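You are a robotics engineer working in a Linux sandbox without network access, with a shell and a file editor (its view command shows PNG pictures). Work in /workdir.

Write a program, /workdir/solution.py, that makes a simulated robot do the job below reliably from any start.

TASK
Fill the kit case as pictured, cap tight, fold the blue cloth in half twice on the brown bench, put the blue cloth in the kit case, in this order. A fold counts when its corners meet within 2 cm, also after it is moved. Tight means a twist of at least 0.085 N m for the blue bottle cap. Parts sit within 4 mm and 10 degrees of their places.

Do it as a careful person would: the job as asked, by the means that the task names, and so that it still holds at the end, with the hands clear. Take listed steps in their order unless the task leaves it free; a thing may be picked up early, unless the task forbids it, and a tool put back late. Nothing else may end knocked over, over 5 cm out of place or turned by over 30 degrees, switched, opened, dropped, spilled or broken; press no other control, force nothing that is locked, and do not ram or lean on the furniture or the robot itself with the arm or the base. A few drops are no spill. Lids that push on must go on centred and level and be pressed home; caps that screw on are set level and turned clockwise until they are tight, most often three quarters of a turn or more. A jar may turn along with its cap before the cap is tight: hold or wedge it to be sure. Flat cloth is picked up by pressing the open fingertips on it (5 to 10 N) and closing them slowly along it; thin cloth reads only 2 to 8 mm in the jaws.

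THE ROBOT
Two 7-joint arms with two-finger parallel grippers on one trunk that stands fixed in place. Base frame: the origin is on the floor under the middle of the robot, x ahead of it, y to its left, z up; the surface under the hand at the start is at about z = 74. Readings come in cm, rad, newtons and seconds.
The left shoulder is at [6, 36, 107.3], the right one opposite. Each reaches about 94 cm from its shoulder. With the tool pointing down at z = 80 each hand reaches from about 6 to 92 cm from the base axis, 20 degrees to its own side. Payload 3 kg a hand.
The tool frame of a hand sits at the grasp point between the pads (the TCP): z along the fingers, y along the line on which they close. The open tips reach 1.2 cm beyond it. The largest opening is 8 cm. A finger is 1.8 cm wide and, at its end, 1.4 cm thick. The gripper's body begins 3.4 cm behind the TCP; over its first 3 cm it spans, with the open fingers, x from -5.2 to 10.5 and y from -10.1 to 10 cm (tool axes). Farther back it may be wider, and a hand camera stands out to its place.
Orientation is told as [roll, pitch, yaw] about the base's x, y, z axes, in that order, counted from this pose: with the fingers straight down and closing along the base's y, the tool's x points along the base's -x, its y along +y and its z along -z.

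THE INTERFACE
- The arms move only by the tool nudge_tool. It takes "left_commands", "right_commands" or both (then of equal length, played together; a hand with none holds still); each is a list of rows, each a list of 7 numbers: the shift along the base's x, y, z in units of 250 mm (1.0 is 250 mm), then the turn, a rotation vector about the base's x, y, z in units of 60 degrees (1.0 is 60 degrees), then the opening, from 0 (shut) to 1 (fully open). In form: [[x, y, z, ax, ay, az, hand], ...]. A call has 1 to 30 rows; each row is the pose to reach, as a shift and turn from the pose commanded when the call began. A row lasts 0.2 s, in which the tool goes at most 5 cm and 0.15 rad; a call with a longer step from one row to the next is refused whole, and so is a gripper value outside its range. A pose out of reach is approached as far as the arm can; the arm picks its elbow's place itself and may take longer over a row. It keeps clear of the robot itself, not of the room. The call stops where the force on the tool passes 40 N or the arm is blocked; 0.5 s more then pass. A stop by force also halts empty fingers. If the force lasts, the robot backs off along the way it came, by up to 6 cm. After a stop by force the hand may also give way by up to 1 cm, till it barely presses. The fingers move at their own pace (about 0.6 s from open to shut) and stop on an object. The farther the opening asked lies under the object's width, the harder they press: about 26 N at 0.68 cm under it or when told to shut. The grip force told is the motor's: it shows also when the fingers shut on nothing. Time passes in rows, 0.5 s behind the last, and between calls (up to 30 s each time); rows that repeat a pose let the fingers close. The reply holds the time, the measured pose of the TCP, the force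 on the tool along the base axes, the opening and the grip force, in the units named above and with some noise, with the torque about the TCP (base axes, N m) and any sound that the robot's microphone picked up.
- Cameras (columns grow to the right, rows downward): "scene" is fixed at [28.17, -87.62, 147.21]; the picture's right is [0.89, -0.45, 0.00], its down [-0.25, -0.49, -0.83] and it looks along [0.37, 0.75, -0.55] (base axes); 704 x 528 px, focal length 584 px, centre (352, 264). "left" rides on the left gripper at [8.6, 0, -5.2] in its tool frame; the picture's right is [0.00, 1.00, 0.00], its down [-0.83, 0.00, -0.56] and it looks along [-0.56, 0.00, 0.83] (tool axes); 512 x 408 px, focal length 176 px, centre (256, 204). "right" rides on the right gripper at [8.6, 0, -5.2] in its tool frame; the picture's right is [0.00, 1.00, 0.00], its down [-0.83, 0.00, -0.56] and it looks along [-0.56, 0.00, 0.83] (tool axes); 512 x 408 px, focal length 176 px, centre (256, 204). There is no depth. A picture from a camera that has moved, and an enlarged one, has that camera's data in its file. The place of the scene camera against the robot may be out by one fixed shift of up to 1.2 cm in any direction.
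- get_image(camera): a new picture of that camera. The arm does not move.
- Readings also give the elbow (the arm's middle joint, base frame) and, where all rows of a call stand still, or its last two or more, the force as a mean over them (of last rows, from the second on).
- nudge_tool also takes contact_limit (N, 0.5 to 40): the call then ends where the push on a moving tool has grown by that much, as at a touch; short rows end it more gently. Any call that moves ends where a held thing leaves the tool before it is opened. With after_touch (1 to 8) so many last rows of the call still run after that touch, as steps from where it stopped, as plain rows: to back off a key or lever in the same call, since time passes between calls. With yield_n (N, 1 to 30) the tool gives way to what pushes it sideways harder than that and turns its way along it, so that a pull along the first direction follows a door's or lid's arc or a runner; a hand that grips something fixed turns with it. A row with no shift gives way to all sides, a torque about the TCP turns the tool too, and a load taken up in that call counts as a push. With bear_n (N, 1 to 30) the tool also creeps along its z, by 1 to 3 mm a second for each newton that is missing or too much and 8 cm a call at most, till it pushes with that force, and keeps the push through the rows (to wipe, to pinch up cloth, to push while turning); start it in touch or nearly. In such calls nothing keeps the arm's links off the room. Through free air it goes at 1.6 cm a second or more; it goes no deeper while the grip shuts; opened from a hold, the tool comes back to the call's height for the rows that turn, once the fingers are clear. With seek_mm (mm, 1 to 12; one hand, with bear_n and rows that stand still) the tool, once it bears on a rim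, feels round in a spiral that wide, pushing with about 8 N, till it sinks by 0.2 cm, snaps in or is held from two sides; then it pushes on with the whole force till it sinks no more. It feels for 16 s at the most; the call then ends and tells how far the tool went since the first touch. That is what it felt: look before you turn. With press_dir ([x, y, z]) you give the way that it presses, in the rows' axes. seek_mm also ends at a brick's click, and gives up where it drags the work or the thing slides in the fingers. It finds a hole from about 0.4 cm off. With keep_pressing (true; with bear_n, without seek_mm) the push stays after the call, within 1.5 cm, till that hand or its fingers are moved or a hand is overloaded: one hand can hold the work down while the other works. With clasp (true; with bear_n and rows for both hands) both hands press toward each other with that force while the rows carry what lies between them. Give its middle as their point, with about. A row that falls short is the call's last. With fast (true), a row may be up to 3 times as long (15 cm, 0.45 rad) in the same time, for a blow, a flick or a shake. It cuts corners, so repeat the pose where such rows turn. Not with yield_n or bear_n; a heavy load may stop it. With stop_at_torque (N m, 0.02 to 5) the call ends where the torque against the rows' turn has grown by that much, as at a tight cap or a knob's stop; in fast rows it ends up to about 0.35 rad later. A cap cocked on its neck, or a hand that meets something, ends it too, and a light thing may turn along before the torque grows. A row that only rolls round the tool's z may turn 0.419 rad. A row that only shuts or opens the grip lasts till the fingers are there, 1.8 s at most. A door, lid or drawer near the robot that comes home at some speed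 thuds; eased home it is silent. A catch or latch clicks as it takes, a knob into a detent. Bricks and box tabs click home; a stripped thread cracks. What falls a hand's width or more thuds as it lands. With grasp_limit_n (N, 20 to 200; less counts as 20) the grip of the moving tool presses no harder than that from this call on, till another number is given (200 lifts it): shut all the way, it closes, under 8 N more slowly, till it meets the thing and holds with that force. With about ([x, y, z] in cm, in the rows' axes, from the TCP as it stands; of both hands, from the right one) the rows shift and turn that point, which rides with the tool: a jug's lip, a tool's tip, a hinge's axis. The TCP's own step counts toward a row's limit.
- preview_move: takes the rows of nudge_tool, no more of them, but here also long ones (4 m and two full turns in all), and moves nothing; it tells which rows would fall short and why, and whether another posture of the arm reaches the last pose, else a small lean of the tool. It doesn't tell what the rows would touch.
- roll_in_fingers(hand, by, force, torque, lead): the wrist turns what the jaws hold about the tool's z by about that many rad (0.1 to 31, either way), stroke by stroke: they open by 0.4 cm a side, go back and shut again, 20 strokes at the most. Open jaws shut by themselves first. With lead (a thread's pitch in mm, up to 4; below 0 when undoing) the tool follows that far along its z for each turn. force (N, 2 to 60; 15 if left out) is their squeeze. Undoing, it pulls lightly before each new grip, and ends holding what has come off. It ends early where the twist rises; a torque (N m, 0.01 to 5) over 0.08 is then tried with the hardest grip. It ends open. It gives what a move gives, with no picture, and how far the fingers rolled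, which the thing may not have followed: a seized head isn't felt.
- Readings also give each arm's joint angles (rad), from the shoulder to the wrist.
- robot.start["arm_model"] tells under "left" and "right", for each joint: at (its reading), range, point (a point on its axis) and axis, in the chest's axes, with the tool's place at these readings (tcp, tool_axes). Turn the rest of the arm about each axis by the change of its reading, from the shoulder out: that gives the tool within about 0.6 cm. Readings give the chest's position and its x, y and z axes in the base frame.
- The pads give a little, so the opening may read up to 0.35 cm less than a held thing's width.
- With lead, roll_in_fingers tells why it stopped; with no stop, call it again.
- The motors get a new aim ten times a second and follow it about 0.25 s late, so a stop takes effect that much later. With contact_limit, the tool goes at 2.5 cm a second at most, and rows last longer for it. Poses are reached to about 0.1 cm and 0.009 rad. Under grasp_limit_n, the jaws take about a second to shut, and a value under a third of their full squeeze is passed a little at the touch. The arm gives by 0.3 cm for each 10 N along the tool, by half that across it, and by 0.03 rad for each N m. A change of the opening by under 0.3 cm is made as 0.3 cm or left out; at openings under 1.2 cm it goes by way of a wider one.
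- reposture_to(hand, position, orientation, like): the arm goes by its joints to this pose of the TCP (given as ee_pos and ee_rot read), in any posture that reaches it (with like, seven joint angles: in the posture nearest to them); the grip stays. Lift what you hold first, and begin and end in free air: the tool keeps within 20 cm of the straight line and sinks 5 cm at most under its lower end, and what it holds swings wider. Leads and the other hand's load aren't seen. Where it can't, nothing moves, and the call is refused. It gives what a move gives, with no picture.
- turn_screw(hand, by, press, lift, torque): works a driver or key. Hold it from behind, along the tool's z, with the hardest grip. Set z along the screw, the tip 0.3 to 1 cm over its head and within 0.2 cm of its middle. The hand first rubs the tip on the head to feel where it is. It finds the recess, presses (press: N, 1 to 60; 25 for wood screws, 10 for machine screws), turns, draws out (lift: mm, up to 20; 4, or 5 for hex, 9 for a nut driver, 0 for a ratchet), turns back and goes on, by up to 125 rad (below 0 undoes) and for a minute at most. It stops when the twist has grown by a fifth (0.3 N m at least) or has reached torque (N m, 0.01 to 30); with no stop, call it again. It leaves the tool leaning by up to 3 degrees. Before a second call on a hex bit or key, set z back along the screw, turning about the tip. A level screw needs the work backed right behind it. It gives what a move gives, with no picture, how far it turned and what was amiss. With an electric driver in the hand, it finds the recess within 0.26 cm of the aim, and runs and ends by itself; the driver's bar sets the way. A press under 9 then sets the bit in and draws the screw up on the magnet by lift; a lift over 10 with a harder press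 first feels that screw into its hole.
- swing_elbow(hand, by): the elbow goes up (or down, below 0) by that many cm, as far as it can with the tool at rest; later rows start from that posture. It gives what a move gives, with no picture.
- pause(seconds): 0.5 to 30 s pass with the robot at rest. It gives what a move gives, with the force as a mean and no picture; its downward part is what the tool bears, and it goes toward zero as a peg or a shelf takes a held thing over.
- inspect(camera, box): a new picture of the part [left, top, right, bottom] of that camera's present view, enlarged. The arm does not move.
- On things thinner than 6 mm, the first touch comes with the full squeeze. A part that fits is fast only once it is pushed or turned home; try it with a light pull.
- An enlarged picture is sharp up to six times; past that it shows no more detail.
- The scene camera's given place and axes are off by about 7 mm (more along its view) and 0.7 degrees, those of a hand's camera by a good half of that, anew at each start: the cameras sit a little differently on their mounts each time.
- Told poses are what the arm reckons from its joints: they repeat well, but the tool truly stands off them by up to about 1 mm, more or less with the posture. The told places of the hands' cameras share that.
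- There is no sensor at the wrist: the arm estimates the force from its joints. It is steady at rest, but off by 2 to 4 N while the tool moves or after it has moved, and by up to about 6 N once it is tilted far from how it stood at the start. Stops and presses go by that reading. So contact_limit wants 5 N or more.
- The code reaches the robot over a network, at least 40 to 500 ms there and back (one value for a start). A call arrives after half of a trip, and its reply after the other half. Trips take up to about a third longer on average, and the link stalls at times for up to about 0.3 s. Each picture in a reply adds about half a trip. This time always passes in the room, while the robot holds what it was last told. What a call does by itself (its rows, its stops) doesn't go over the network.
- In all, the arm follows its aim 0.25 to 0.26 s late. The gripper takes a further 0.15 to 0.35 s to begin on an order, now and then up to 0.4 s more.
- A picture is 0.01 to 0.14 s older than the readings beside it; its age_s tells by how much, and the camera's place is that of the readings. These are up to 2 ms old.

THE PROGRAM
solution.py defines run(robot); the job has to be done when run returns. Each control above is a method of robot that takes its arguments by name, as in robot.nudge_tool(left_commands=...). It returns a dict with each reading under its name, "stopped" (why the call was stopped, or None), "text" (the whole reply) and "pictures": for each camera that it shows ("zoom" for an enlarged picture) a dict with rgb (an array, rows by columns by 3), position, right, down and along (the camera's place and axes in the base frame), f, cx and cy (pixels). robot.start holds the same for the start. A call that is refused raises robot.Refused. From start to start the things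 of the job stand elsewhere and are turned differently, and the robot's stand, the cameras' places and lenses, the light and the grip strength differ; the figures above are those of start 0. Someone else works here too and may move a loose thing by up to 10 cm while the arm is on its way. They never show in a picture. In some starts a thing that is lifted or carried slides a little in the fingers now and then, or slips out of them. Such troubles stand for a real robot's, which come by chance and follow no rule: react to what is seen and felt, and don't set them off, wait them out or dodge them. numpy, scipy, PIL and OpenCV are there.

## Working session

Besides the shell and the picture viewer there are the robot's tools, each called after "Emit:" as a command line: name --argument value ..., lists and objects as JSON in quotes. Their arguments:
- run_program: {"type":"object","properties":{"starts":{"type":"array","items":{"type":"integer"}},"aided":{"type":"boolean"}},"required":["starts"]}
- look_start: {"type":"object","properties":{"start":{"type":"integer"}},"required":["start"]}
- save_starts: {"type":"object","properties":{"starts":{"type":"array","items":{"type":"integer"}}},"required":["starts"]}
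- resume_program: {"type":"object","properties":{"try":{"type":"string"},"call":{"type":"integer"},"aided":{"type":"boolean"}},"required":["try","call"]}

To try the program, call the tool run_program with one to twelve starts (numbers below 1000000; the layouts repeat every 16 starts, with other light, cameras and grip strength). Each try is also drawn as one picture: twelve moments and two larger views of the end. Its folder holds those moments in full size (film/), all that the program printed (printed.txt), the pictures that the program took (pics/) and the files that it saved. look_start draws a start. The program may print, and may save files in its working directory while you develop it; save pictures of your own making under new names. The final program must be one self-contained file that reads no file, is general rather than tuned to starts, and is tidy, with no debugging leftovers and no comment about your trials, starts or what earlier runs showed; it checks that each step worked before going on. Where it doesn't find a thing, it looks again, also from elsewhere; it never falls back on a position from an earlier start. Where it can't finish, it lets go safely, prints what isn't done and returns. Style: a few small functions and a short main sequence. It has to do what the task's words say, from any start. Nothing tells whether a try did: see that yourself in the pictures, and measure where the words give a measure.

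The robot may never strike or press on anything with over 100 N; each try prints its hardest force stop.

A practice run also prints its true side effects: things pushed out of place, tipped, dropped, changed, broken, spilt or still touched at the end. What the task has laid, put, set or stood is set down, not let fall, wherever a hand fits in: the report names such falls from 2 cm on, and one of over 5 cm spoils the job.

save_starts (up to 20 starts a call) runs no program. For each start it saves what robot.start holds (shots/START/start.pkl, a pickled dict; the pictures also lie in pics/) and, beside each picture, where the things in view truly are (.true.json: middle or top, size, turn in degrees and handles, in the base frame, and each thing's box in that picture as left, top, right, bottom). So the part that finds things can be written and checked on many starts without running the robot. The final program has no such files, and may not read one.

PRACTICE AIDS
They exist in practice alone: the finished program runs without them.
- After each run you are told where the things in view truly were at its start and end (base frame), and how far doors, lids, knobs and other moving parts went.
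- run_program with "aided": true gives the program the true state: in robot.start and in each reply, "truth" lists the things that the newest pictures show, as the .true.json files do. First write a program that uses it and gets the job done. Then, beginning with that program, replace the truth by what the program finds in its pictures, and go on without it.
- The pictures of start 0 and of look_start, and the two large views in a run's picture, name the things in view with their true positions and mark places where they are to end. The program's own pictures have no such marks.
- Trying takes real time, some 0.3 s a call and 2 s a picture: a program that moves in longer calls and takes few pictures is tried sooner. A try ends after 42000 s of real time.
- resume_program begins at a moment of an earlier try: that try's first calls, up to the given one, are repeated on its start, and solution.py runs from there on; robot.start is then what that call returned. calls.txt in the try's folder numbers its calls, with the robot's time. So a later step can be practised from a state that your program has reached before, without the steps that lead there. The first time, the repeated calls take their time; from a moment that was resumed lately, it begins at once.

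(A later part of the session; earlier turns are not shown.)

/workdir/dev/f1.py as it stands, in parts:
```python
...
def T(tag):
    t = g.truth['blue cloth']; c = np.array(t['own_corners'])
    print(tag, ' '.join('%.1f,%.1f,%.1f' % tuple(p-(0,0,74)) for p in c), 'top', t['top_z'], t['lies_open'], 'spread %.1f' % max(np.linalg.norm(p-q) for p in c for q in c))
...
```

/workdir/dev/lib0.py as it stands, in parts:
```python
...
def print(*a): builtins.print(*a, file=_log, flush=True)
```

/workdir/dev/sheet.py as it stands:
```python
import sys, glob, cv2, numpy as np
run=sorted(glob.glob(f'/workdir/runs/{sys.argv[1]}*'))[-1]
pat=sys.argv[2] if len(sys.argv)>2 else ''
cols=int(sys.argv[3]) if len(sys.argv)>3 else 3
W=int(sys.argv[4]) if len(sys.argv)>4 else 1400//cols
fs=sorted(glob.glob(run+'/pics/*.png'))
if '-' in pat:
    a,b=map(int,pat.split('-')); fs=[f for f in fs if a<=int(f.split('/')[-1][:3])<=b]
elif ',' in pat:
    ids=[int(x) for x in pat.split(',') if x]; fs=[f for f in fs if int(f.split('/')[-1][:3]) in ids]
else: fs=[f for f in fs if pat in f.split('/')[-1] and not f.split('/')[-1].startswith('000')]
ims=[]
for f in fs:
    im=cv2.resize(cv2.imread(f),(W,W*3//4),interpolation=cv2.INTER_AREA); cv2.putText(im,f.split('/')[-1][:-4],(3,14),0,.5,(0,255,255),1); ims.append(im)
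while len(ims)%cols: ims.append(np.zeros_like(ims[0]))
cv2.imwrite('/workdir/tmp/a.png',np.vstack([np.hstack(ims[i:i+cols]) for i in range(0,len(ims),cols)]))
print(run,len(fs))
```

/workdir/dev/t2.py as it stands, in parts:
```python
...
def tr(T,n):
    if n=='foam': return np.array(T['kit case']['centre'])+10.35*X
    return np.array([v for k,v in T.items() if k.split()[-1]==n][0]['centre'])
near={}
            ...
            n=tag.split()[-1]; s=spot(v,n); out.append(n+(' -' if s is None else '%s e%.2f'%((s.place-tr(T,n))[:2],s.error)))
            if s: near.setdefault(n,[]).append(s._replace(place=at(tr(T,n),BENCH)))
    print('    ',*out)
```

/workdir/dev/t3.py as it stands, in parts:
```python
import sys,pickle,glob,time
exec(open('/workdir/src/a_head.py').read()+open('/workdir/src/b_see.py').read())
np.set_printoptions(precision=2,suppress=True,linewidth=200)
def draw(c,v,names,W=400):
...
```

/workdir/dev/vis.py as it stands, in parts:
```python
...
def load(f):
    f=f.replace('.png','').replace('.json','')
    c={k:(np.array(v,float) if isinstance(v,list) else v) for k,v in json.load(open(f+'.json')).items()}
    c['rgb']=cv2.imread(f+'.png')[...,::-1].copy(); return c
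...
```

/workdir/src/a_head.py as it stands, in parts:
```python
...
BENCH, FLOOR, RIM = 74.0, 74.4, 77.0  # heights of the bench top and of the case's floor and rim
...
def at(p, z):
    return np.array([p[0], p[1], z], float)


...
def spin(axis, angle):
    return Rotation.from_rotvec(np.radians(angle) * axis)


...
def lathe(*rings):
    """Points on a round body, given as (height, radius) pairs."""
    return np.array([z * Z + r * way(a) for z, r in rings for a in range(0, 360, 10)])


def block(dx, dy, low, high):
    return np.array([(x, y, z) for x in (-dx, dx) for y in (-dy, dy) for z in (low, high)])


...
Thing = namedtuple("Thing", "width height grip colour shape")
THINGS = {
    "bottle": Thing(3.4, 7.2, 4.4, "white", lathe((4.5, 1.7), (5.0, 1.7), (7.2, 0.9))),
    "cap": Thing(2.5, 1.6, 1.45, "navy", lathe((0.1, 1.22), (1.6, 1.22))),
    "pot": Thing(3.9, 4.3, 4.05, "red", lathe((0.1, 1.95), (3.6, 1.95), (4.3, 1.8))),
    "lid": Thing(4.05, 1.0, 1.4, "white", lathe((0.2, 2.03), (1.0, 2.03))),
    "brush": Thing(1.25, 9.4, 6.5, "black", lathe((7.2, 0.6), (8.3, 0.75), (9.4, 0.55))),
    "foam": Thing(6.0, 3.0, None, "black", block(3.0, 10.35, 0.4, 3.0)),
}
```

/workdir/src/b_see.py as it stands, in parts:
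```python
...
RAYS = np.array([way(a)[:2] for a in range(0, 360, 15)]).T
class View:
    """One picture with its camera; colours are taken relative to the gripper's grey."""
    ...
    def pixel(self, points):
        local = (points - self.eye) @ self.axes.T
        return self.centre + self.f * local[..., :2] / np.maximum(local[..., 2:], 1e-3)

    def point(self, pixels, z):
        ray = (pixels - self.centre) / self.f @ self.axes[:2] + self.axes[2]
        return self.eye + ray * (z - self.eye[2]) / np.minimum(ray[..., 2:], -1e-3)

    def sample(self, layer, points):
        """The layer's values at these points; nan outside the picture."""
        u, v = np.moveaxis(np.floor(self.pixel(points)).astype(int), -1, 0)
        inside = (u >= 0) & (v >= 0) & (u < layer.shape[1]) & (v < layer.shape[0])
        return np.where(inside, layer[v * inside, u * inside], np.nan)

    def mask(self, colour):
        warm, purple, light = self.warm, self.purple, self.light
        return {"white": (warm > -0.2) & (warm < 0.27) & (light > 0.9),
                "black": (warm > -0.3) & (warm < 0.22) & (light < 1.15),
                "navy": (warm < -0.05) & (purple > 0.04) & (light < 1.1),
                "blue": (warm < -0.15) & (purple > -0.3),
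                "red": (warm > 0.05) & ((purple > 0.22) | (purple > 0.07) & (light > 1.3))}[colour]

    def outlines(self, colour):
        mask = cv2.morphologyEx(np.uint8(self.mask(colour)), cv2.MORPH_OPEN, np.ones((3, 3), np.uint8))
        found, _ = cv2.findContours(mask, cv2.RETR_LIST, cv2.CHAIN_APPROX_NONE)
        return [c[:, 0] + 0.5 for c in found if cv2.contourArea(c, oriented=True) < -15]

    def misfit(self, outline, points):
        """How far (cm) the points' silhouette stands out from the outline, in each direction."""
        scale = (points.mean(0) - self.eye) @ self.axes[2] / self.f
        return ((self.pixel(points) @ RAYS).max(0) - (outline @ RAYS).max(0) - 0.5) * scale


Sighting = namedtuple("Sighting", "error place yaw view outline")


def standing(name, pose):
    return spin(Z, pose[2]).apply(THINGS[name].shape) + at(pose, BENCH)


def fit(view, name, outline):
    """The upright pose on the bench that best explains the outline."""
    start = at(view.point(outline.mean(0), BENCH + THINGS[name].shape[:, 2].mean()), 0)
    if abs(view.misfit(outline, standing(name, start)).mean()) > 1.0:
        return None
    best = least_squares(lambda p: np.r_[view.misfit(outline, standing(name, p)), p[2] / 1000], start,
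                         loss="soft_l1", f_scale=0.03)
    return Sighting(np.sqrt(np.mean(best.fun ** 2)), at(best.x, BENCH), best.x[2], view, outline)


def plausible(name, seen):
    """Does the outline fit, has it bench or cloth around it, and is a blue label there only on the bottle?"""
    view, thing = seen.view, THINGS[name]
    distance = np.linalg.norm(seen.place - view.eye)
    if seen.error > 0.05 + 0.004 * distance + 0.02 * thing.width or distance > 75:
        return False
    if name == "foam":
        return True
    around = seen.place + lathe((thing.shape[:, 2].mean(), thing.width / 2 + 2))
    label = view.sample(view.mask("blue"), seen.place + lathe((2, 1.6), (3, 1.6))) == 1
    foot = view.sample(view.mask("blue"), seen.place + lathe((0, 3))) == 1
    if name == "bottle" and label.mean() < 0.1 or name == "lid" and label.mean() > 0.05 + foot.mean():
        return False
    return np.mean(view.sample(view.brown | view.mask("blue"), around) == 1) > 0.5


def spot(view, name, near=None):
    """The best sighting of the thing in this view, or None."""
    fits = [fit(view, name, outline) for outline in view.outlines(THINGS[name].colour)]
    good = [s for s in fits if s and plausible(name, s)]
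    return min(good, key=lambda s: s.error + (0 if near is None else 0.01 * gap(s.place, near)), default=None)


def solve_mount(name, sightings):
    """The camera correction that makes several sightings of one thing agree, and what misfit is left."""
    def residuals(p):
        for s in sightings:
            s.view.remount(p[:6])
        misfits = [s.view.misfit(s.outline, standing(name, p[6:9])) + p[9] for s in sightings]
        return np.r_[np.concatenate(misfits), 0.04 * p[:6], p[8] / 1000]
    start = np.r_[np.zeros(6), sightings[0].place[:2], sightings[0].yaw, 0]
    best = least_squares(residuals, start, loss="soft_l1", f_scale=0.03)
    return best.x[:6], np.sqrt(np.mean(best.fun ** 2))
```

View /workdir/tmp/a.png

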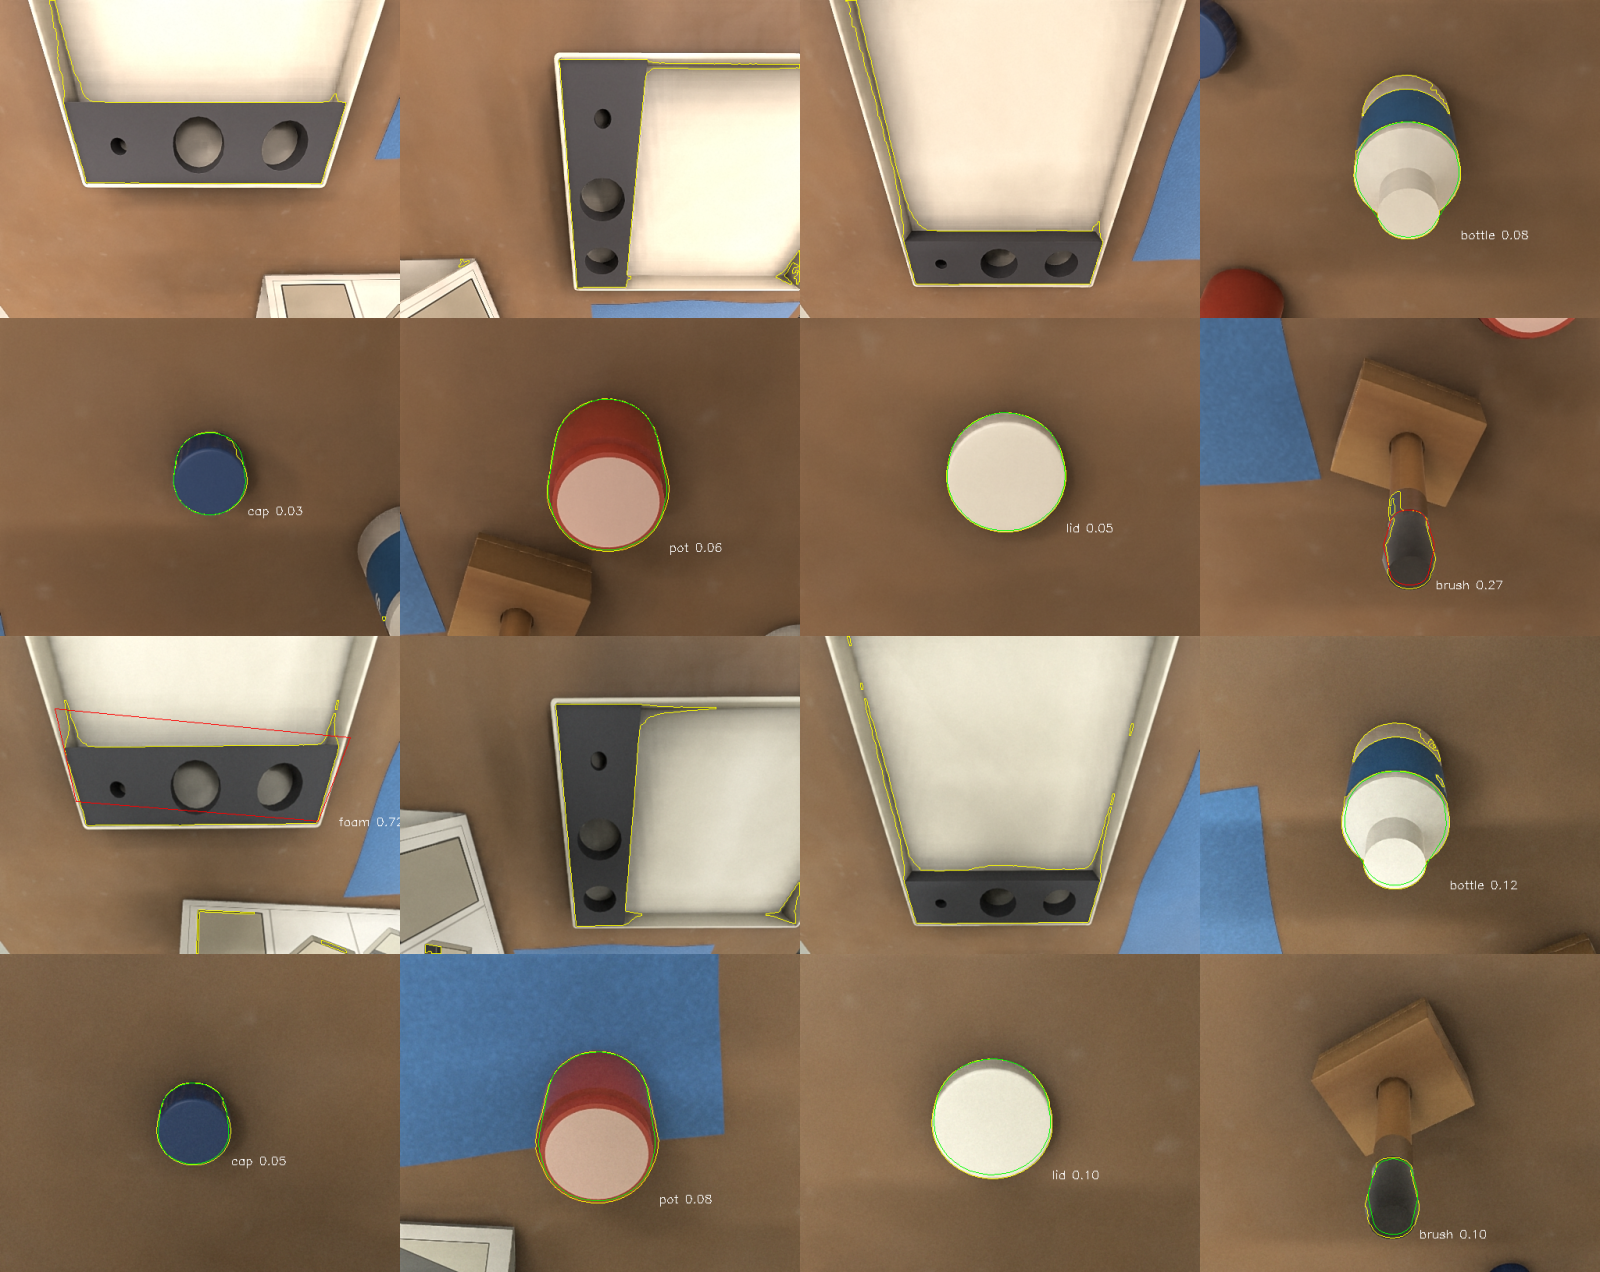

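```bash
cd /workdir/src; python3 - <<'E'
import re
s=open('b_see.py').read()
s=s.replace('''                "navy"''','''                "slate": (warm > -0.25) & (warm < 0.2) & (light < 1.15) & (cv2.blur(warm + 0.2 * light, (7, 7)) < 0.3),
                "navy"''')
a=s.index('    def misfit'); b=s.index('Sighting = ')
s=s[:a]+'''    def grain(self, points):
        """The size of a pixel at these points, in cm."""
        return (points.mean(0) - self.eye) @ self.axes[2] / self.f

    def excess(self, outline, points):
        """How far the outline reaches beyond the points' silhouette, in each direction."""
        return ((outline @ RAYS).max(0) - (self.pixel(points) @ RAYS).max(0)) * self.grain(points)

    def misfit(self, outline, points):
        """How far each point of the outline lies outside the points' silhouette."""
        pixels = self.pixel(points)
        hull = pixels[cv2.convexHull(np.float32(pixels), returnPoints=False)[:, 0]]
        normals = (np.roll(hull, -1, 0) - hull) @ [[0, -1], [1, 0]]
        normals /= np.linalg.norm(normals, axis=1, keepdims=True) + 1e-12
        return (outline @ normals.T - (hull * normals).sum(1)).max(1) * self.grain(points)


'''+s[b:]
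s=s.replace('return [c[:, 0] + 0.5 for c in found','return [c[::1 + len(c) // 150, 0] + 0.5 for c in found')
a=s.index('    if abs(view.misfit'); b=s.index('def plausible')
s=s[:a]+'''    if abs(view.excess(outline, standing(name, start)).mean()) > 0.15 * THINGS[name].width + 0.2:
        return None
    best = least_squares(lambda p: np.r_[view.misfit(outline, standing(name, p)), p[2] / 100], start,
                         loss="soft_l1", f_scale=0.02)
    return Sighting(np.percentile(abs(best.fun), 70), at(best.x, BENCH), best.x[2], view, outline)


'''+s[b:]
s=s.replace('0.04 * p[:6], p[8] / 1000','0.08 * p[:6], p[8] / 100').replace('f_scale=0.03','f_scale=0.02').replace('return best.x[:6], np.sqrt(np.mean(best.fun ** 2))','return best.x[:6], np.percentile(abs(best.fun), 85)')
open('b_see.py','w').write(s)
E
python3 - <<'E'
import pickle,glob
exec(open('/workdir/src/a_head.py').read()+open('/workdir/src/b_see.py').read())
np.set_printoptions(precision=2,suppress=True,linewidth=200)
for f in sorted(glob.glob('/workdir/runs/033_*/data.pkl')):
    D=pickle.load(open(f,'rb')); T=D[-1][3]; grey={d[1]:np.median(d[2]['rgb'][388:404,150:360].reshape(-1,3),0) for d in D if d[0]=='start'}
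    v=View(D[5][2],grey['right'],np.zeros(6)); c=at(T['kit case']['centre'],77)
    A=np.array([c+(x,y,0) for x in np.arange(8.2,12.6,.2) for y in list(np.arange(-5.5,-3.4,.2))+[-9,-8.5]]); B=np.array([c+(x,y,-2.6) for x in np.arange(4,6.5,.2) for y in (-10.5,-10.3,-10.1,10.1,10.3,10.5)])
    print(grey['right'],*[np.nanpercentile(v.sample(L,Q),[5,50,95]) for Q in (A,B) for L in (v.warm,v.light)])
E
```

```text
[185. 176. 164.] [-0.06 -0.06 -0.05] [0.75 0.78 0.8 ] [0.1  0.14 0.18] [0.97 1.31 1.84]
[130. 129. 118.] [-0.13 -0.11 -0.1 ] [0.64 0.67 0.71] [0.03 0.09 0.12] [1.06 1.26 1.62]
[108. 110. 102.] [-0.11 -0.09 -0.06] [0.72 0.75 0.78] [0.05 0.07 0.11] [1.08 1.43 1.82]
[106. 108. 106.] [-0.08 -0.07 -0.06] [0.72 0.74 0.77] [0.07 0.09 0.12] [1.06 1.39 1.79]
[103. 106. 107.] [-0.09 -0.07 -0.06] [0.66 0.69 0.73] [0.1  0.13 0.16] [0.99 1.21 1.63]
[125. 126. 127.] [-0.09 -0.08 -0.06] [0.7  0.72 0.74] [0.08 0.09 0.16] [0.83 1.24 1.71]
[124. 128. 124.] [-0.09 -0.07 -0.06] [0.68 0.7  0.73] [0.08 0.09 0.15] [0.88 1.38 1.99]
[127. 126. 119.] [-0.1  -0.09 -0.07] [0.73 0.75 0.78] [0.06 0.09 0.14] [1.21 1.53 1.86]
[104. 106.  99.] [-0.1  -0.09 -0.08] [0.72 0.75 0.78] [0.07 0.11 0.15] [1.18 1.46 1.64]
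[114. 111. 103.] [-0.1  -0.09 -0.08] [0.71 0.74 0.77] [0.07 0.1  0.14] [0.97 1.22 1.53]
```

```bash
cd /workdir/src; python3 - <<'E'
s=open('b_see.py').read()
s=s.replace('(warm < 0.2) & (light < 1.15) & (cv2.blur(warm + 0.2 * light, (7, 7)) < 0.3)','(warm + 0.2 * light < 0.21)')
open('b_see.py','w').write(s)
s=open('a_head.py').read()
s=s.replace('None, "black"','None, "slate"')
open('a_head.py','w').write(s)
E
cat >> ../dev/t2.py <<'E'
if len(sys.argv)>1:
  for n,r0 in dict(bottle=[4.5,1.7,5,1.7,7.2,.9],cap=[.1,1.22,1.6,1.22],pot=[.1,1.95,3.6,1.95,4.3,1.8],lid=[.2,2.03,1,2.03],brush=[7.2,.6,8.3,.75,9.4,.55]).items():
    S=near[n]; r0=np.array(r0)
    def res(r): return np.r_[np.concatenate([s.view.misfit(s.outline,lathe(*r.reshape(-1,2))+s.place) for s in S]),.05*(r-r0)]
    b=least_squares(res,r0,loss='soft_l1',f_scale=.02); print(n,len(S),b.x,np.percentile(abs(b.fun),[50,70,90]))
E
time python3 ../dev/t2.py 1
```

```text
193 pot 5 0.09 [-0.2  -0.19  0.04  0.8  -0.27  0.  ] 0.051 [-0.05  0.03] [0.01 0.01] | Traceback (most recent call last):
  File "/workdir/src/../dev/t2.py", line 15, in <module>
    M[h],e=solve_mount(n,S); S2=[fit(s.view,n,s.outline) for s in S]; P=np.array([s.place-tr(T,n) for s in S2])[:,:2]
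           ~~~~~~~~~~~^^^^^
  File "<string>", line 194, in solve_mount
IndexError: list index out of range

real	0m0.764s
user	0m0.864s
sys	0m0.076s
```

```bash
cd /workdir/src; python3 - <<'E'
import pickle,glob
exec(open('/workdir/src/a_head.py').read()+open('/workdir/src/b_see.py').read())
np.set_printoptions(precision=2,suppress=True,linewidth=200)
D=pickle.load(open('/workdir/runs/033_start193/data.pkl','rb')); grey={d[1]:np.median(d[2]['rgb'][388:404,150:360].reshape(-1,3),0) for d in D if d[0]=='start'}
v=View(D[5][2],grey['right'],np.zeros(6))
for o in v.outlines('slate'):
    s=fit(v,'foam',o); print(len(o),o.min(0),o.max(0),s and s[:3])
cv2.imwrite('/workdir/tmp/a.png',v.mask('slate')*np.uint8(255))
E
```

```text
144 [ 83.5 130.5] [441.5 234.5] (np.float64(0.271827562590197), array([ 74.75, -31.77,  74.  ]), np.float64(-0.22603642927306206))
```

```bash
cd /workdir/src; sed -i 's/0.02 \* thing.width or/0.04 * thing.shape[:, 1].max() or/' b_see.py; time python3 ../dev/t2.py 1
```

```text
193 pot 5 0.09 [-0.2  -0.19  0.04  0.8  -0.27  0.  ] 0.051 [-0.05  0.03] [0.01 0.01] | foam 3 0.40 [-0.56 -0.31 -0.28  0.71 -0.16 -0.03] 0.068 [ 0.26 -0.13] [0.02 0.08] | 
     0.0 0.1 0.2 0.2 - | 0.4 | - - 0.5 0.0 0.1 | bottle[-0.09  0.04] e0.06 cap[-0.09  0.04] e0.02 pot[-0.08  0.03] e0.03 lid[-0.12  0.03] e0.04 brush[0.26 0.01] e0.13
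195 lid 5 0.09 [ 0.31 -0.31  0.3   0.05  0.08  0.12] 0.015 [-0.05 -0.05] [0.01 0.  ] | foam 3 0.29 [-0.25 -0.43 -0.73  0.4   0.05 -0.61] 0.061 [ 0.17 -0.01] [0.03 0.03] | 
     - 0.1 0.3 14.1 0.3 | 0.2 | - 0.0 0.1 - 0.1 | bottle[-0.02  0.  ] e0.06 cap[ 0.01 -0.03] e0.02 pot[ 0.04 -0.03] e0.02 lid[-0.04 -0.02] e0.04 brush[ 0.42 -0.09] e0.06
197 lid 5 0.05 [ 0.16 -0.09 -0.28 -0.33  0.31 -0.57] 0.017 [0.04 0.04] [0.02 0.01] | foam 3 0.17 [-0.35 -0.6   0.39  0.96 -0.56 -0.54] 0.073 [ 0.24 -0.07] [0.01 0.1 ] | 
     0.1 0.2 0.1 0.2 0.6 | 0.6 | - 0.0 0.2 - - | bottle[ 0.01 -0.06] e0.07 cap[ 0.   -0.05] e0.02 pot - lid[0.02 0.01] e0.06 brush[ 0.59 -0.06] e0.06
198 pot 4 0.04 [-0.39 -0.19 -0.64 -0.29 -0.14 -0.1 ] 0.036 [-0.07 -0.04] [0.01 0.01] | foam 3 0.20 [-0.04 -0.58  0.13  1.04 -0.15 -0.13] 0.052 [ 0.21 -0.12] [0.02 0.04] | 
     0.2 0.3 0.2 31.7 0.5 | 0.4 | - - 0.3 0.2 0.2 | bottle[ 0.07 -0.03] e0.08 cap[-0.01 -0.04] e0.03 pot[-0.03 -0.02] e0.06 lid[ 0.01 -0.11] e0.08 brush[ 0.65 -0.09] e0.06
199 pot 5 0.13 [-0.36  0.37  0.29 -0.16  0.01 -0.04] 0.049 [-0.01 -0.04] [0.01 0.01] | foam 3 0.41 [-0.19  0.16 -0.27  0.65  0.26 -0.23] 0.059 [ 0.26 -0.21] [0.02 0.04] | 
     0.0 0.1 0.1 26.7 0.5 | 0.5 | - 0.1 - - 0.3 | bottle[ 0.   -0.07] e0.06 cap[-0.   -0.03] e0.02 pot[ 0.01 -0.05] e0.02 lid[-0.02  0.02] e0.03 brush[ 0.41 -0.05] e0.08
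200 pot 5 0.11 [ 0.22 -0.09  0.19 -0.35  0.17 -0.04] 0.049 [ 0.04 -0.02] [0.01 0.01] | foam 3 0.24 [-0.29  0.    0.33  0.15 -0.19 -0.57] 0.058 [ 0.25 -0.04] [0.02 0.06] | 
     0.1 0.1 - 23.0 30.5 | 0.3 | - - - 0.1 0.4 | bottle[-0.01  0.  ] e0.05 cap[ 0.03 -0.07] e0.02 pot[ 0.03 -0.01] e0.03 lid[-0.04 -0.01] e0.03 brush[0.51 0.05] e0.06
202 pot 4 0.07 [-0.1   0.02 -0.43 -1.19  0.06  0.21] 0.110 [0.02 0.02] [0.01 0.01] | foam 3 0.18 [-0.06 -0.4   0.12  0.29  0.23  0.34] 0.059 [ 0.24 -0.09] [0.02 0.06] | 
     - 0.2 0.1 9.4 0.3 | 70.6 | - - 0.2 - 0.4 | bottle[0.05 0.07] e0.08 cap[-0.    0.01] e0.02 pot[0.09 0.06] e0.10 lid[-0.09  0.03] e0.06 brush[0.58 0.08] e0.06
204 pot 5 0.11 [ 0.32  0.04 -0.23  0.26 -0.02  0.31] 0.067 [-0.08 -0.02] [0.01 0.02] | foam 3 0.42 [ 0.31 -0.73 -0.72  0.98 -0.17 -0.38] 0.067 [ 0.19 -0.1 ] [0.01 0.06] | 
     0.1 0.1 0.1 0.0 - | 0.4 | - 0.1 - - 0.4 | bottle[-0.07 -0.02] e0.06 cap[-0.04  0.02] e0.02 pot[-0.07 -0.07] e0.04 lid[-0.07  0.03] e0.04 brush[ 0.37 -0.1 ] e0.07
206 lid 5 0.03 [-0.13  0.66  0.04 -0.42  0.07 -0.12] 0.015 [ 0. -0.] [0.01 0.01] | foam 3 0.36 [ 0.32 -0.55 -0.17  1.4  -0.19 -0.15] 0.068 [ 0.24 -0.14] [0.02 0.03] | 
     0.1 0.2 0.2 0.2 0.3 | 0.5 | 0.1 - 0.1 25.0 0.0 | bottle[-0.03 -0.03] e0.07 cap[ 0.03 -0.03] e0.02 pot[ 0.1  -0.08] e0.06 lid[-0.02 -0.01] e0.06 brush[0.51 0.03] e0.07
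207 pot 5 0.10 [-0.14  0.34 -0.37  0.39 -0.38  0.22] 0.052 [-0.08 -0.  ] [0.01 0.01] | foam 3 0.30 [-0.04 -0.11 -0.06  0.31 -0.1   0.15] 0.064 [ 0.16 -0.04] [0.   0.07] | 
     0.1 - 0.1 38.7 0.5 | 0.4 | 0.2 - - 37.5 0.2 | bottle[-0.04  0.01] e0.07 cap[-0.07  0.03] e0.02 pot[-0.11 -0.  ] e0.03 lid[ 0.03 -0.07] e0.06 brush[0.49 0.01] e0.09
bottle 10 [4.65 1.79 4.94 1.78 7.37 0.83] [0.03 0.05 0.08]
cap 10 [-0.04  1.19  1.52  1.26] [0.03 0.04 0.07]
pot 42 [0.09 1.96 3.68 2.   4.35 1.78] [0.02 0.04 0.09]
lid 25 [0.16 2.05 1.03 2.06] [0.02 0.03 0.06]
brush 10 [7.64 0.53 9.46 0.72 9.97 0.56] [0.05 0.08 0.12]
real	0m15.074s
user	0m15.380s
sys	0m0.636s
```

```bash
cd /workdir/src; sed -i 's/(warm < 0.27) \& (light > 0.9),/(warm < 0.27) \& (light > 0.9) \& (purple < 0.07),/' b_see.py; cat > ../dev/t4.py <<'E'
exec(open('/workdir/dev/t3.py').read().split("if __name__")[0])
ims=[]
for a in sys.argv[1:]:
    s,i,n=a.split(':')
    D=pickle.load(open(f'/workdir/runs/033_start{s}/data.pkl','rb'))
    grey={d[1]:np.median(d[2]['rgb'][388:404,150:360].reshape(-1,3),0) for d in D if d[0]=='start'}
    tag,h,c=D[int(i)][:3]; ims.append(draw(c,View(c,grey[h],np.zeros(6)),n.split(','),512))
while len(ims)%3: ims.append(ims[0]*0)
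cv2.imwrite('/workdir/tmp/a.png',np.vstack([np.hstack(ims[i:i+3]) for i in range(0,len(ims),3)]))
E
python3 ../dev/t4.py 193:6:foam 193:7:foam 193:8:foam 197:17:pot 207:4:pot,lid 200:2:brush,pot
```

```text
(no output)
```

View /workdir/tmp/a.png

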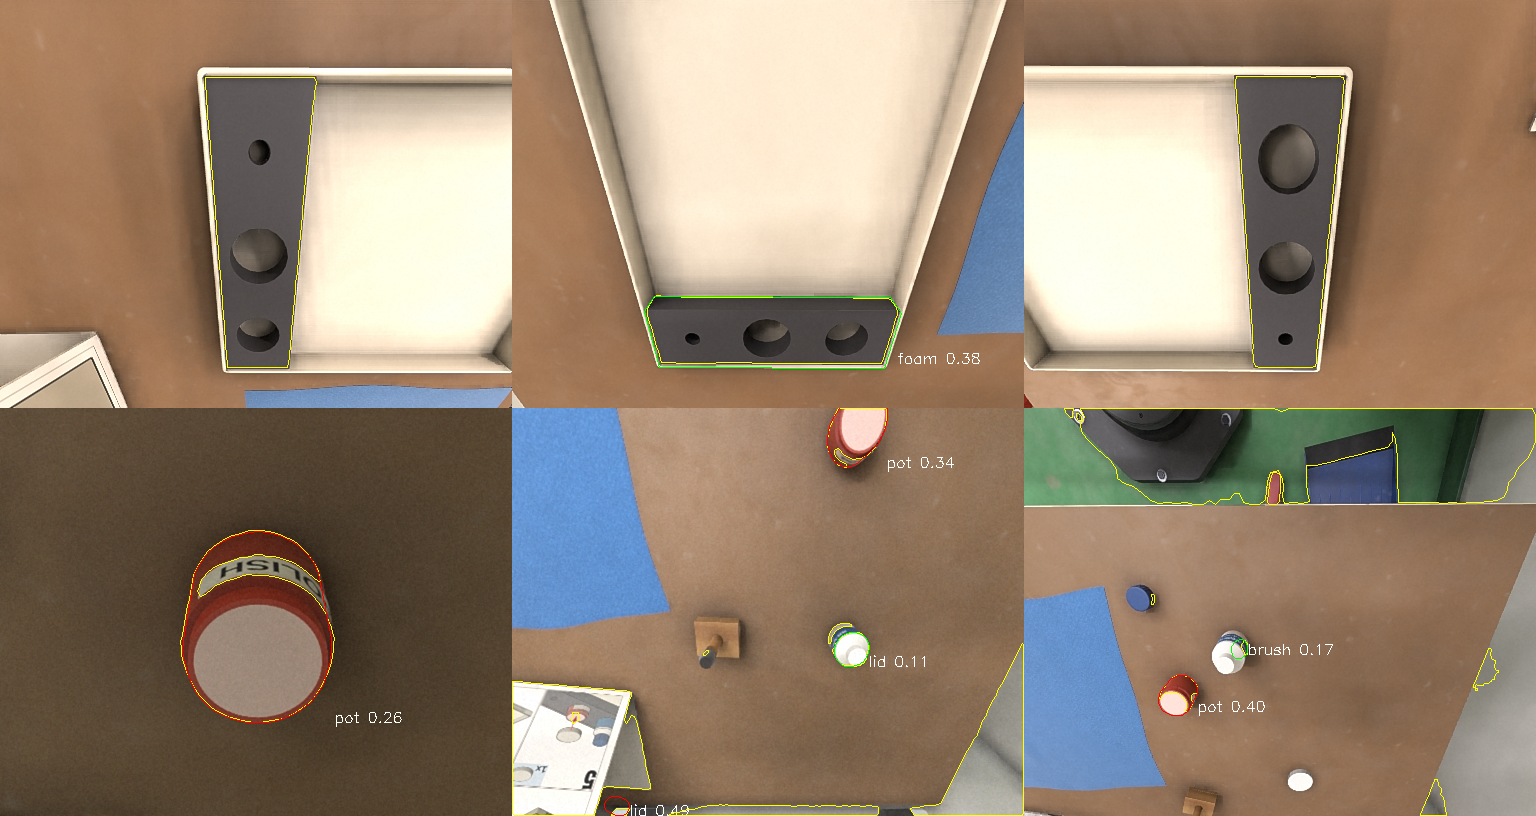

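```bash
cd /workdir/src; python3 - <<'E'
s=open('b_see.py').read()
a=s.index('    def outlines'); b=s.index('    def grain')
s=s[:a]+'''    def outlines(self, colour):
        """The convex outline of each patch of this colour, as evenly spaced pixels."""
        size = 3 + 2 * int(0.1 * self.f / (self.eye[2] - BENCH))
        disc = cv2.getStructuringElement(cv2.MORPH_ELLIPSE, (size, size))
        mask = np.uint8(self.mask(colour))
        mask = cv2.morphologyEx(mask, cv2.MORPH_CLOSE if colour == "red" else cv2.MORPH_OPEN, disc)
        for contour in cv2.findContours(mask, cv2.RETR_LIST, cv2.CHAIN_APPROX_SIMPLE)[0]:
            if cv2.contourArea(contour, oriented=True) < -15:
                hull = cv2.convexHull(contour)[:, 0] + 0.5
                run = np.cumsum(np.linalg.norm(hull - np.roll(hull, 1, 0), axis=1))
                even = np.linspace(0, run[-1], 80, endpoint=False)
                yield np.stack([np.interp(even, run, c, period=run[-1]) for c in hull.T], 1)

'''+s[b:]
s=s.replace('''    start = at(view.point(outline.mean(0), BENCH + THINGS[name].shape[:, 2].mean()), 0)
''','''    flat = view.point(outline, BENCH + THINGS[name].shape[:, 2].mean())
    start = at((flat.min(0) + flat.max(0)) / 2, 0)
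''')
a=s.index('    around = seen.place'); b=s.index('def spot')
s=s[:a]+'''    label = view.sample(view.mask("blue"), seen.place + lathe((2, 1.6), (3, 1.6))) == 1
    spokes = seen.outline - seen.outline.mean(0)
    ring = view.point(seen.outline + spokes * (0.1 + 2.5 / np.linalg.norm(spokes, axis=1, keepdims=True)), BENCH)
    ground = view.sample(view.brown | view.mask("blue") & (view.light > 0.95), ring) == 1
    return ground.mean() > 0.45 and label.mean() > 0.1 if name == "bottle" else ground.mean() > 0.75


'''+s[b:]
open('b_see.py','w').write(s)
s=open('a_head.py').read()
s=s.replace('(4.5, 1.7), (5.0, 1.7), (7.2, 0.9)','(4.6, 1.75), (4.95, 1.75), (7.2, 0.9)').replace('(7.2, 0.6), (8.3, 0.75), (9.4, 0.55)','(7.15, 0.55), (8.7, 0.73), (9.4, 0.55)')
open('a_head.py','w').write(s)
s=open('../dev/t2.py').read()
s=s.replace("at(tr(T,n),BENCH)","at(tr(T,n),BENCH+.5*(n=='brush'))")
s+='''
  S=near['foam']; r0=np.array([3,10.35,.4,3]); b=least_squares(lambda r: np.concatenate([s.view.misfit(s.outline,spin(Z,s.yaw).apply(block(*r))+s.place) for s in S]),r0,loss='soft_l1',f_scale=.02); print(b.x)
'''
open('../dev/t2.py','w').write(s)
E
time python3 ../dev/t2.py 1
```

```text
193 pot 5 0.11 [-0.21 -0.14  0.04  0.71 -0.3  -0.02] 0.035 [-0.04  0.03] [0.02 0.01] | foam 5 0.34 [-0.42 -0.16 -0.33  0.36  0.03 -0.03] 0.065 [0.14 0.02] [0.07 0.05] | 
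     0.0 0.1 0.0 0.1 - | 0.2 | - - - 0.1 0.1 | bottle[-0.05  0.04] e0.04 cap[-0.08  0.04] e0.02 pot[-0.06  0.04] e0.05 lid[-0.11  0.04] e0.05 brush[0.26 0.02] e0.14
195 lid 5 0.10 [ 0.31 -0.31  0.3   0.05  0.08  0.12] 0.010 [-0.05 -0.05] [0.01 0.01] | foam 5 0.12 [-0.14 -0.28 -0.81  0.09  0.26 -0.54] 0.057 [0.05 0.  ] [0.02 0.02] | 
     - 0.1 0.1 14.1 0.2 | 0.2 | - 0.0 0.1 - - | bottle[-0.01  0.01] e0.04 cap[ 0.01 -0.03] e0.02 pot[ 0.04 -0.03] e0.02 lid[-0.05 -0.02] e0.05 brush[ 0.36 -0.08] e0.06
197 lid 5 0.06 [ 0.17 -0.1  -0.28 -0.32  0.32 -0.56] 0.014 [0.04 0.04] [0.02 0.02] | foam 5 0.15 [-0.2  -0.36  0.32  0.39 -0.39 -0.54] 0.092 [ 0.08 -0.  ] [0.05 0.03] | 
     0.1 0.3 - 16.9 0.3 | 0.2 | - 0.0 0.1 - - | bottle[ 0.02 -0.05] e0.06 cap[-0.   -0.05] e0.03 pot[-0.02  0.04] e0.06 lid[0.01 0.02] e0.07 brush[ 0.49 -0.05] e0.07
198 pot 5 0.04 [-0.36 -0.18 -0.65 -0.33 -0.12 -0.  ] 0.033 [-0.08 -0.04] [0.02 0.01] | foam 5 0.17 [ 0.13 -0.44  0.17  0.62  0.03  0.04] 0.063 [ 0.11 -0.  ] [0.05 0.03] | 
     0.2 0.3 0.2 0.2 0.4 | 0.2 | - - 0.3 0.2 0.2 | bottle[ 0.08 -0.01] e0.06 cap[-0.02 -0.03] e0.03 pot[-0.07 -0.04] e0.07 lid[-0.   -0.09] e0.09 brush[ 0.54 -0.06] e0.07
199 pot 5 0.09 [-0.36  0.42  0.26 -0.24 -0.   -0.01] 0.029 [-0.   -0.05] [0.01 0.01] | foam 5 0.37 [ 0.11  0.33 -0.28  0.11  0.71 -0.06] 0.049 [ 0.13 -0.05] [0.03 0.03] | 
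     0.0 0.1 0.1 - 0.4 | 0.3 | - 0.1 - - 0.2 | bottle[ 0.04 -0.06] e0.04 cap[ 0.01 -0.03] e0.03 pot[ 0.02 -0.05] e0.04 lid[-0.02  0.03] e0.05 brush[ 0.37 -0.04] e0.08
200 pot 5 0.10 [ 0.25 -0.02  0.16 -0.48  0.24  0.02] 0.032 [ 0.05 -0.01] [0.01 0.01] | foam 5 0.20 [-0.21 -0.06  0.26  0.32  0.02 -0.5 ] 0.066 [ 0.11 -0.  ] [0.06 0.04] | 
     0.1 0.2 0.0 23.1 - | 0.3 | - - - 0.2 0.3 | bottle[0.03 0.01] e0.04 cap[ 0.04 -0.08] e0.03 pot[ 0.05 -0.01] e0.05 lid[-0.04 -0.  ] e0.05 brush[0.5  0.06] e0.06
202 pot 5 0.05 [-0.15 -0.01 -0.39 -1.08 -0.    0.01] 0.033 [-0.02  0.01] [0.01 0.01] | foam 5 0.06 [-0.05 -0.31  0.01  0.07  0.23  0.26] 0.068 [ 0.05 -0.01] [0.03 0.01] | 
     - 0.2 0.1 9.5 0.2 | 0.2 | - - - - 0.3 | bottle[0.07 0.04] e0.05 cap[0.01 0.  ] e0.02 pot[-0.01  0.02] e0.07 lid[-0.09  0.02] e0.06 brush[0.49 0.05] e0.06
204 pot 5 0.05 [ 0.37  0.07 -0.27  0.23  0.1   0.33] 0.037 [-0.08 -0.01] [0.01 0.01] | foam 5 0.29 [ 0.46 -0.51 -0.82  0.53 -0.01 -0.28] 0.075 [0.04 0.02] [0.02 0.02] | 
     0.0 0.1 0.1 0.0 - | 0.1 | - 0.1 - - 0.2 | bottle[-0.04 -0.  ] e0.05 cap[-0.03  0.01] e0.02 pot[-0.08 -0.05] e0.06 lid[-0.07  0.03] e0.06 brush[ 0.39 -0.08] e0.05
206 lid 5 0.04 [-0.13  0.65  0.04 -0.4   0.07 -0.13] 0.013 [-0.  0.] [0.02 0.02] | foam 5 0.25 [ 0.47 -0.42 -0.2   0.98  0.05 -0.14] 0.077 [ 0.08 -0.04] [0.04 0.02] | 
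     0.1 - 0.2 26.4 0.2 | 0.3 | 0.1 - 0.1 25.0 0.0 | bottle[-0.01 -0.03] e0.05 cap[ 0.03 -0.04] e0.03 pot[ 0.07 -0.04] e0.06 lid[-0.03 -0.01] e0.07 brush[0.42 0.04] e0.08
207 pot 5 0.06 [-0.13  0.4  -0.38  0.29 -0.39  0.3 ] 0.035 [-0.07  0.01] [0.02 0.  ] | foam 5 0.24 [ 0.04  0.02 -0.11  0.06 -0.03  0.18] 0.068 [0.06 0.01] [0.05 0.04] | 
     0.0 - 0.1 38.7 0.3 | 0.3 | 0.2 - - 37.5 0.2 | bottle[0.01 0.01] e0.06 cap[-0.05  0.04] e0.03 pot[-0.1   0.01] e0.05 lid[ 0.04 -0.07] e0.08 brush[0.44 0.01] e0.08
bottle 10 [4.68 1.8  5.08 1.76 7.29 0.92] [0.03 0.04 0.06]
cap 10 [-0.01  1.21  1.52  1.27] [0.02 0.04 0.07]
pot 45 [0.14 1.99 3.7  2.01 4.34 1.81] [0.01 0.02 0.04]
lid 25 [0.18 2.06 1.05 2.07] [0.02 0.03 0.06]
brush 10 [7.26 0.58 8.91 0.73 9.48 0.58] [0.04 0.06 0.11]
[ 2.99 10.38  0.43  2.76]
real	0m14.588s
user	0m14.522s
sys	0m0.833s
```

```bash
cd /workdir/src; python3 - <<'E'
s=open('a_head.py').read()
a=s.index('THINGS = {')
s=s[:a]+'''THINGS = {
    "bottle": Thing(3.4, 7.2, 4.4, "white", lathe((4.65, 1.78), (5.05, 1.75), (7.25, 0.92))),
    "cap": Thing(2.45, 1.6, 1.45, "navy", lathe((0.0, 1.21), (1.55, 1.26))),
    "pot": Thing(3.9, 4.3, 4.05, "red", lathe((0.1, 1.99), (3.7, 2.0), (4.3, 1.8))),
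    "lid": Thing(4.0, 1.0, 1.4, "white", lathe((0.15, 2.06), (1.02, 2.07))),
    "brush": Thing(1.25, 9.4, 6.5, "black", lathe((7.25, 0.58), (8.9, 0.73), (9.45, 0.57))),
    "foam": Thing(6.0, 2.6, None, "slate", block(3.0, 10.35, 0.4, 2.6)),
}
'''
open('a_head.py','w').write(s)
E
python3 ../dev/t2.py 1 | grep -v "^  " | cut -d'|' -f2;  sed -i 's/0.4, 2.6))/0.4, 2.7))/' a_head.py; python3 ../dev/t2.py 1 | grep -v "^  " | cut -d'|' -f2 | tail -9; cd ..; grep -n "inspect" runs/029_start2/calls.txt | cut -d' ' -f1 | cut -d: -f2 | tr '\n' ' '; python3 dev/sheet.py 029_start2 "" 7 228
```

```text
 foam 5 0.16 [-0.45 -0.29 -0.14  0.34 -0.03 -0.11] 0.058 [0.1  0.02] [0.04 0.03] 
 foam 5 0.10 [-0.25 -0.42 -0.58  0.03  0.04 -0.65] 0.086 [0.01 0.02] [0.07 0.03] 
 foam 5 0.25 [-0.26 -0.49  0.55  0.33 -0.53 -0.66] 0.090 [ 0.05 -0.  ] [0.03 0.01] 
 foam 5 0.13 [ 0.14 -0.56  0.34  0.6   0.1   0.01] 0.058 [ 0.07 -0.01] [0.03 0.02] 
 foam 5 0.12 [ 0.16  0.24 -0.13  0.07  0.85 -0.17] 0.051 [ 0.1  -0.06] [0.02 0.02] 
 foam 5 0.10 [-0.23 -0.16  0.47  0.2  -0.08 -0.32] 0.037 [ 0.08 -0.  ] [0.01 0.02] 
 foam 5 0.20 [-0.1  -0.46  0.23  0.04  0.11  0.17] 0.065 [ 0.03 -0.01] [0.02 0.01] 
 foam 5 0.08 [ 0.41 -0.56 -0.64  0.32 -0.09 -0.45] 0.075 [0.01 0.02] [0.02 0.01] 
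 foam 5 0.06 [ 0.47 -0.55 -0.01  0.97  0.1  -0.23] 0.075 [ 0.04 -0.05] [0.03 0.03] 
 foam 5 0.06 [ 0.02 -0.12  0.08  0.06 -0.08  0.11] 0.062 [0.03 0.01] [0.03 0.02] 
bottle 10 [4.64 1.8  5.02 1.77 7.24 0.92] [0.02 0.04 0.06]
cap 10 [-0.05  1.2   1.49  1.26] [0.03 0.04 0.07]
pot 45 [0.11 1.99 3.61 2.01 4.31 1.8 ] [0.01 0.02 0.04]
lid 25 [0.14 2.06 1.   2.07] [0.01 0.02 0.06]
brush 10 [7.22 0.59 8.94 0.73 9.44 0.56] [0.04 0.07 0.1 ]
[ 2.98 10.35  0.38  2.59]
 foam 5 0.13 [ 0.43 -0.56 -0.68  0.4  -0.06 -0.36] 0.072 [0.02 0.02] [0.02 0.01] 
 foam 5 0.06 [ 0.47 -0.52 -0.06  0.98  0.1  -0.21] 0.064 [ 0.05 -0.05] [0.03 0.03] 
 foam 5 0.05 [ 0.03 -0.09  0.03  0.08 -0.06  0.15] 0.054 [0.04 0.01] [0.03 0.02] 
bottle 10 [4.64 1.8  5.02 1.77 7.24 0.92] [0.02 0.04 0.06]
cap 10 [-0.05  1.2   1.49  1.26] [0.03 0.04 0.07]
pot 45 [0.11 1.99 3.61 2.01 4.31 1.8 ] [0.01 0.02 0.04]
lid 25 [0.14 2.06 1.   2.07] [0.01 0.02 0.06]
brush 10 [7.22 0.59 8.94 0.73 9.44 0.56] [0.04 0.07 0.1 ]
[ 2.98 10.36  0.4   2.64]
4 7 10 13 16 19 22 25 27 30 33 35 37 39 41 43 45 48 51 54 56 59 62 65 68 71 74 76 79 81 84 87 90 93 96 99 102 103 /workdir/runs/029_start2 38
```

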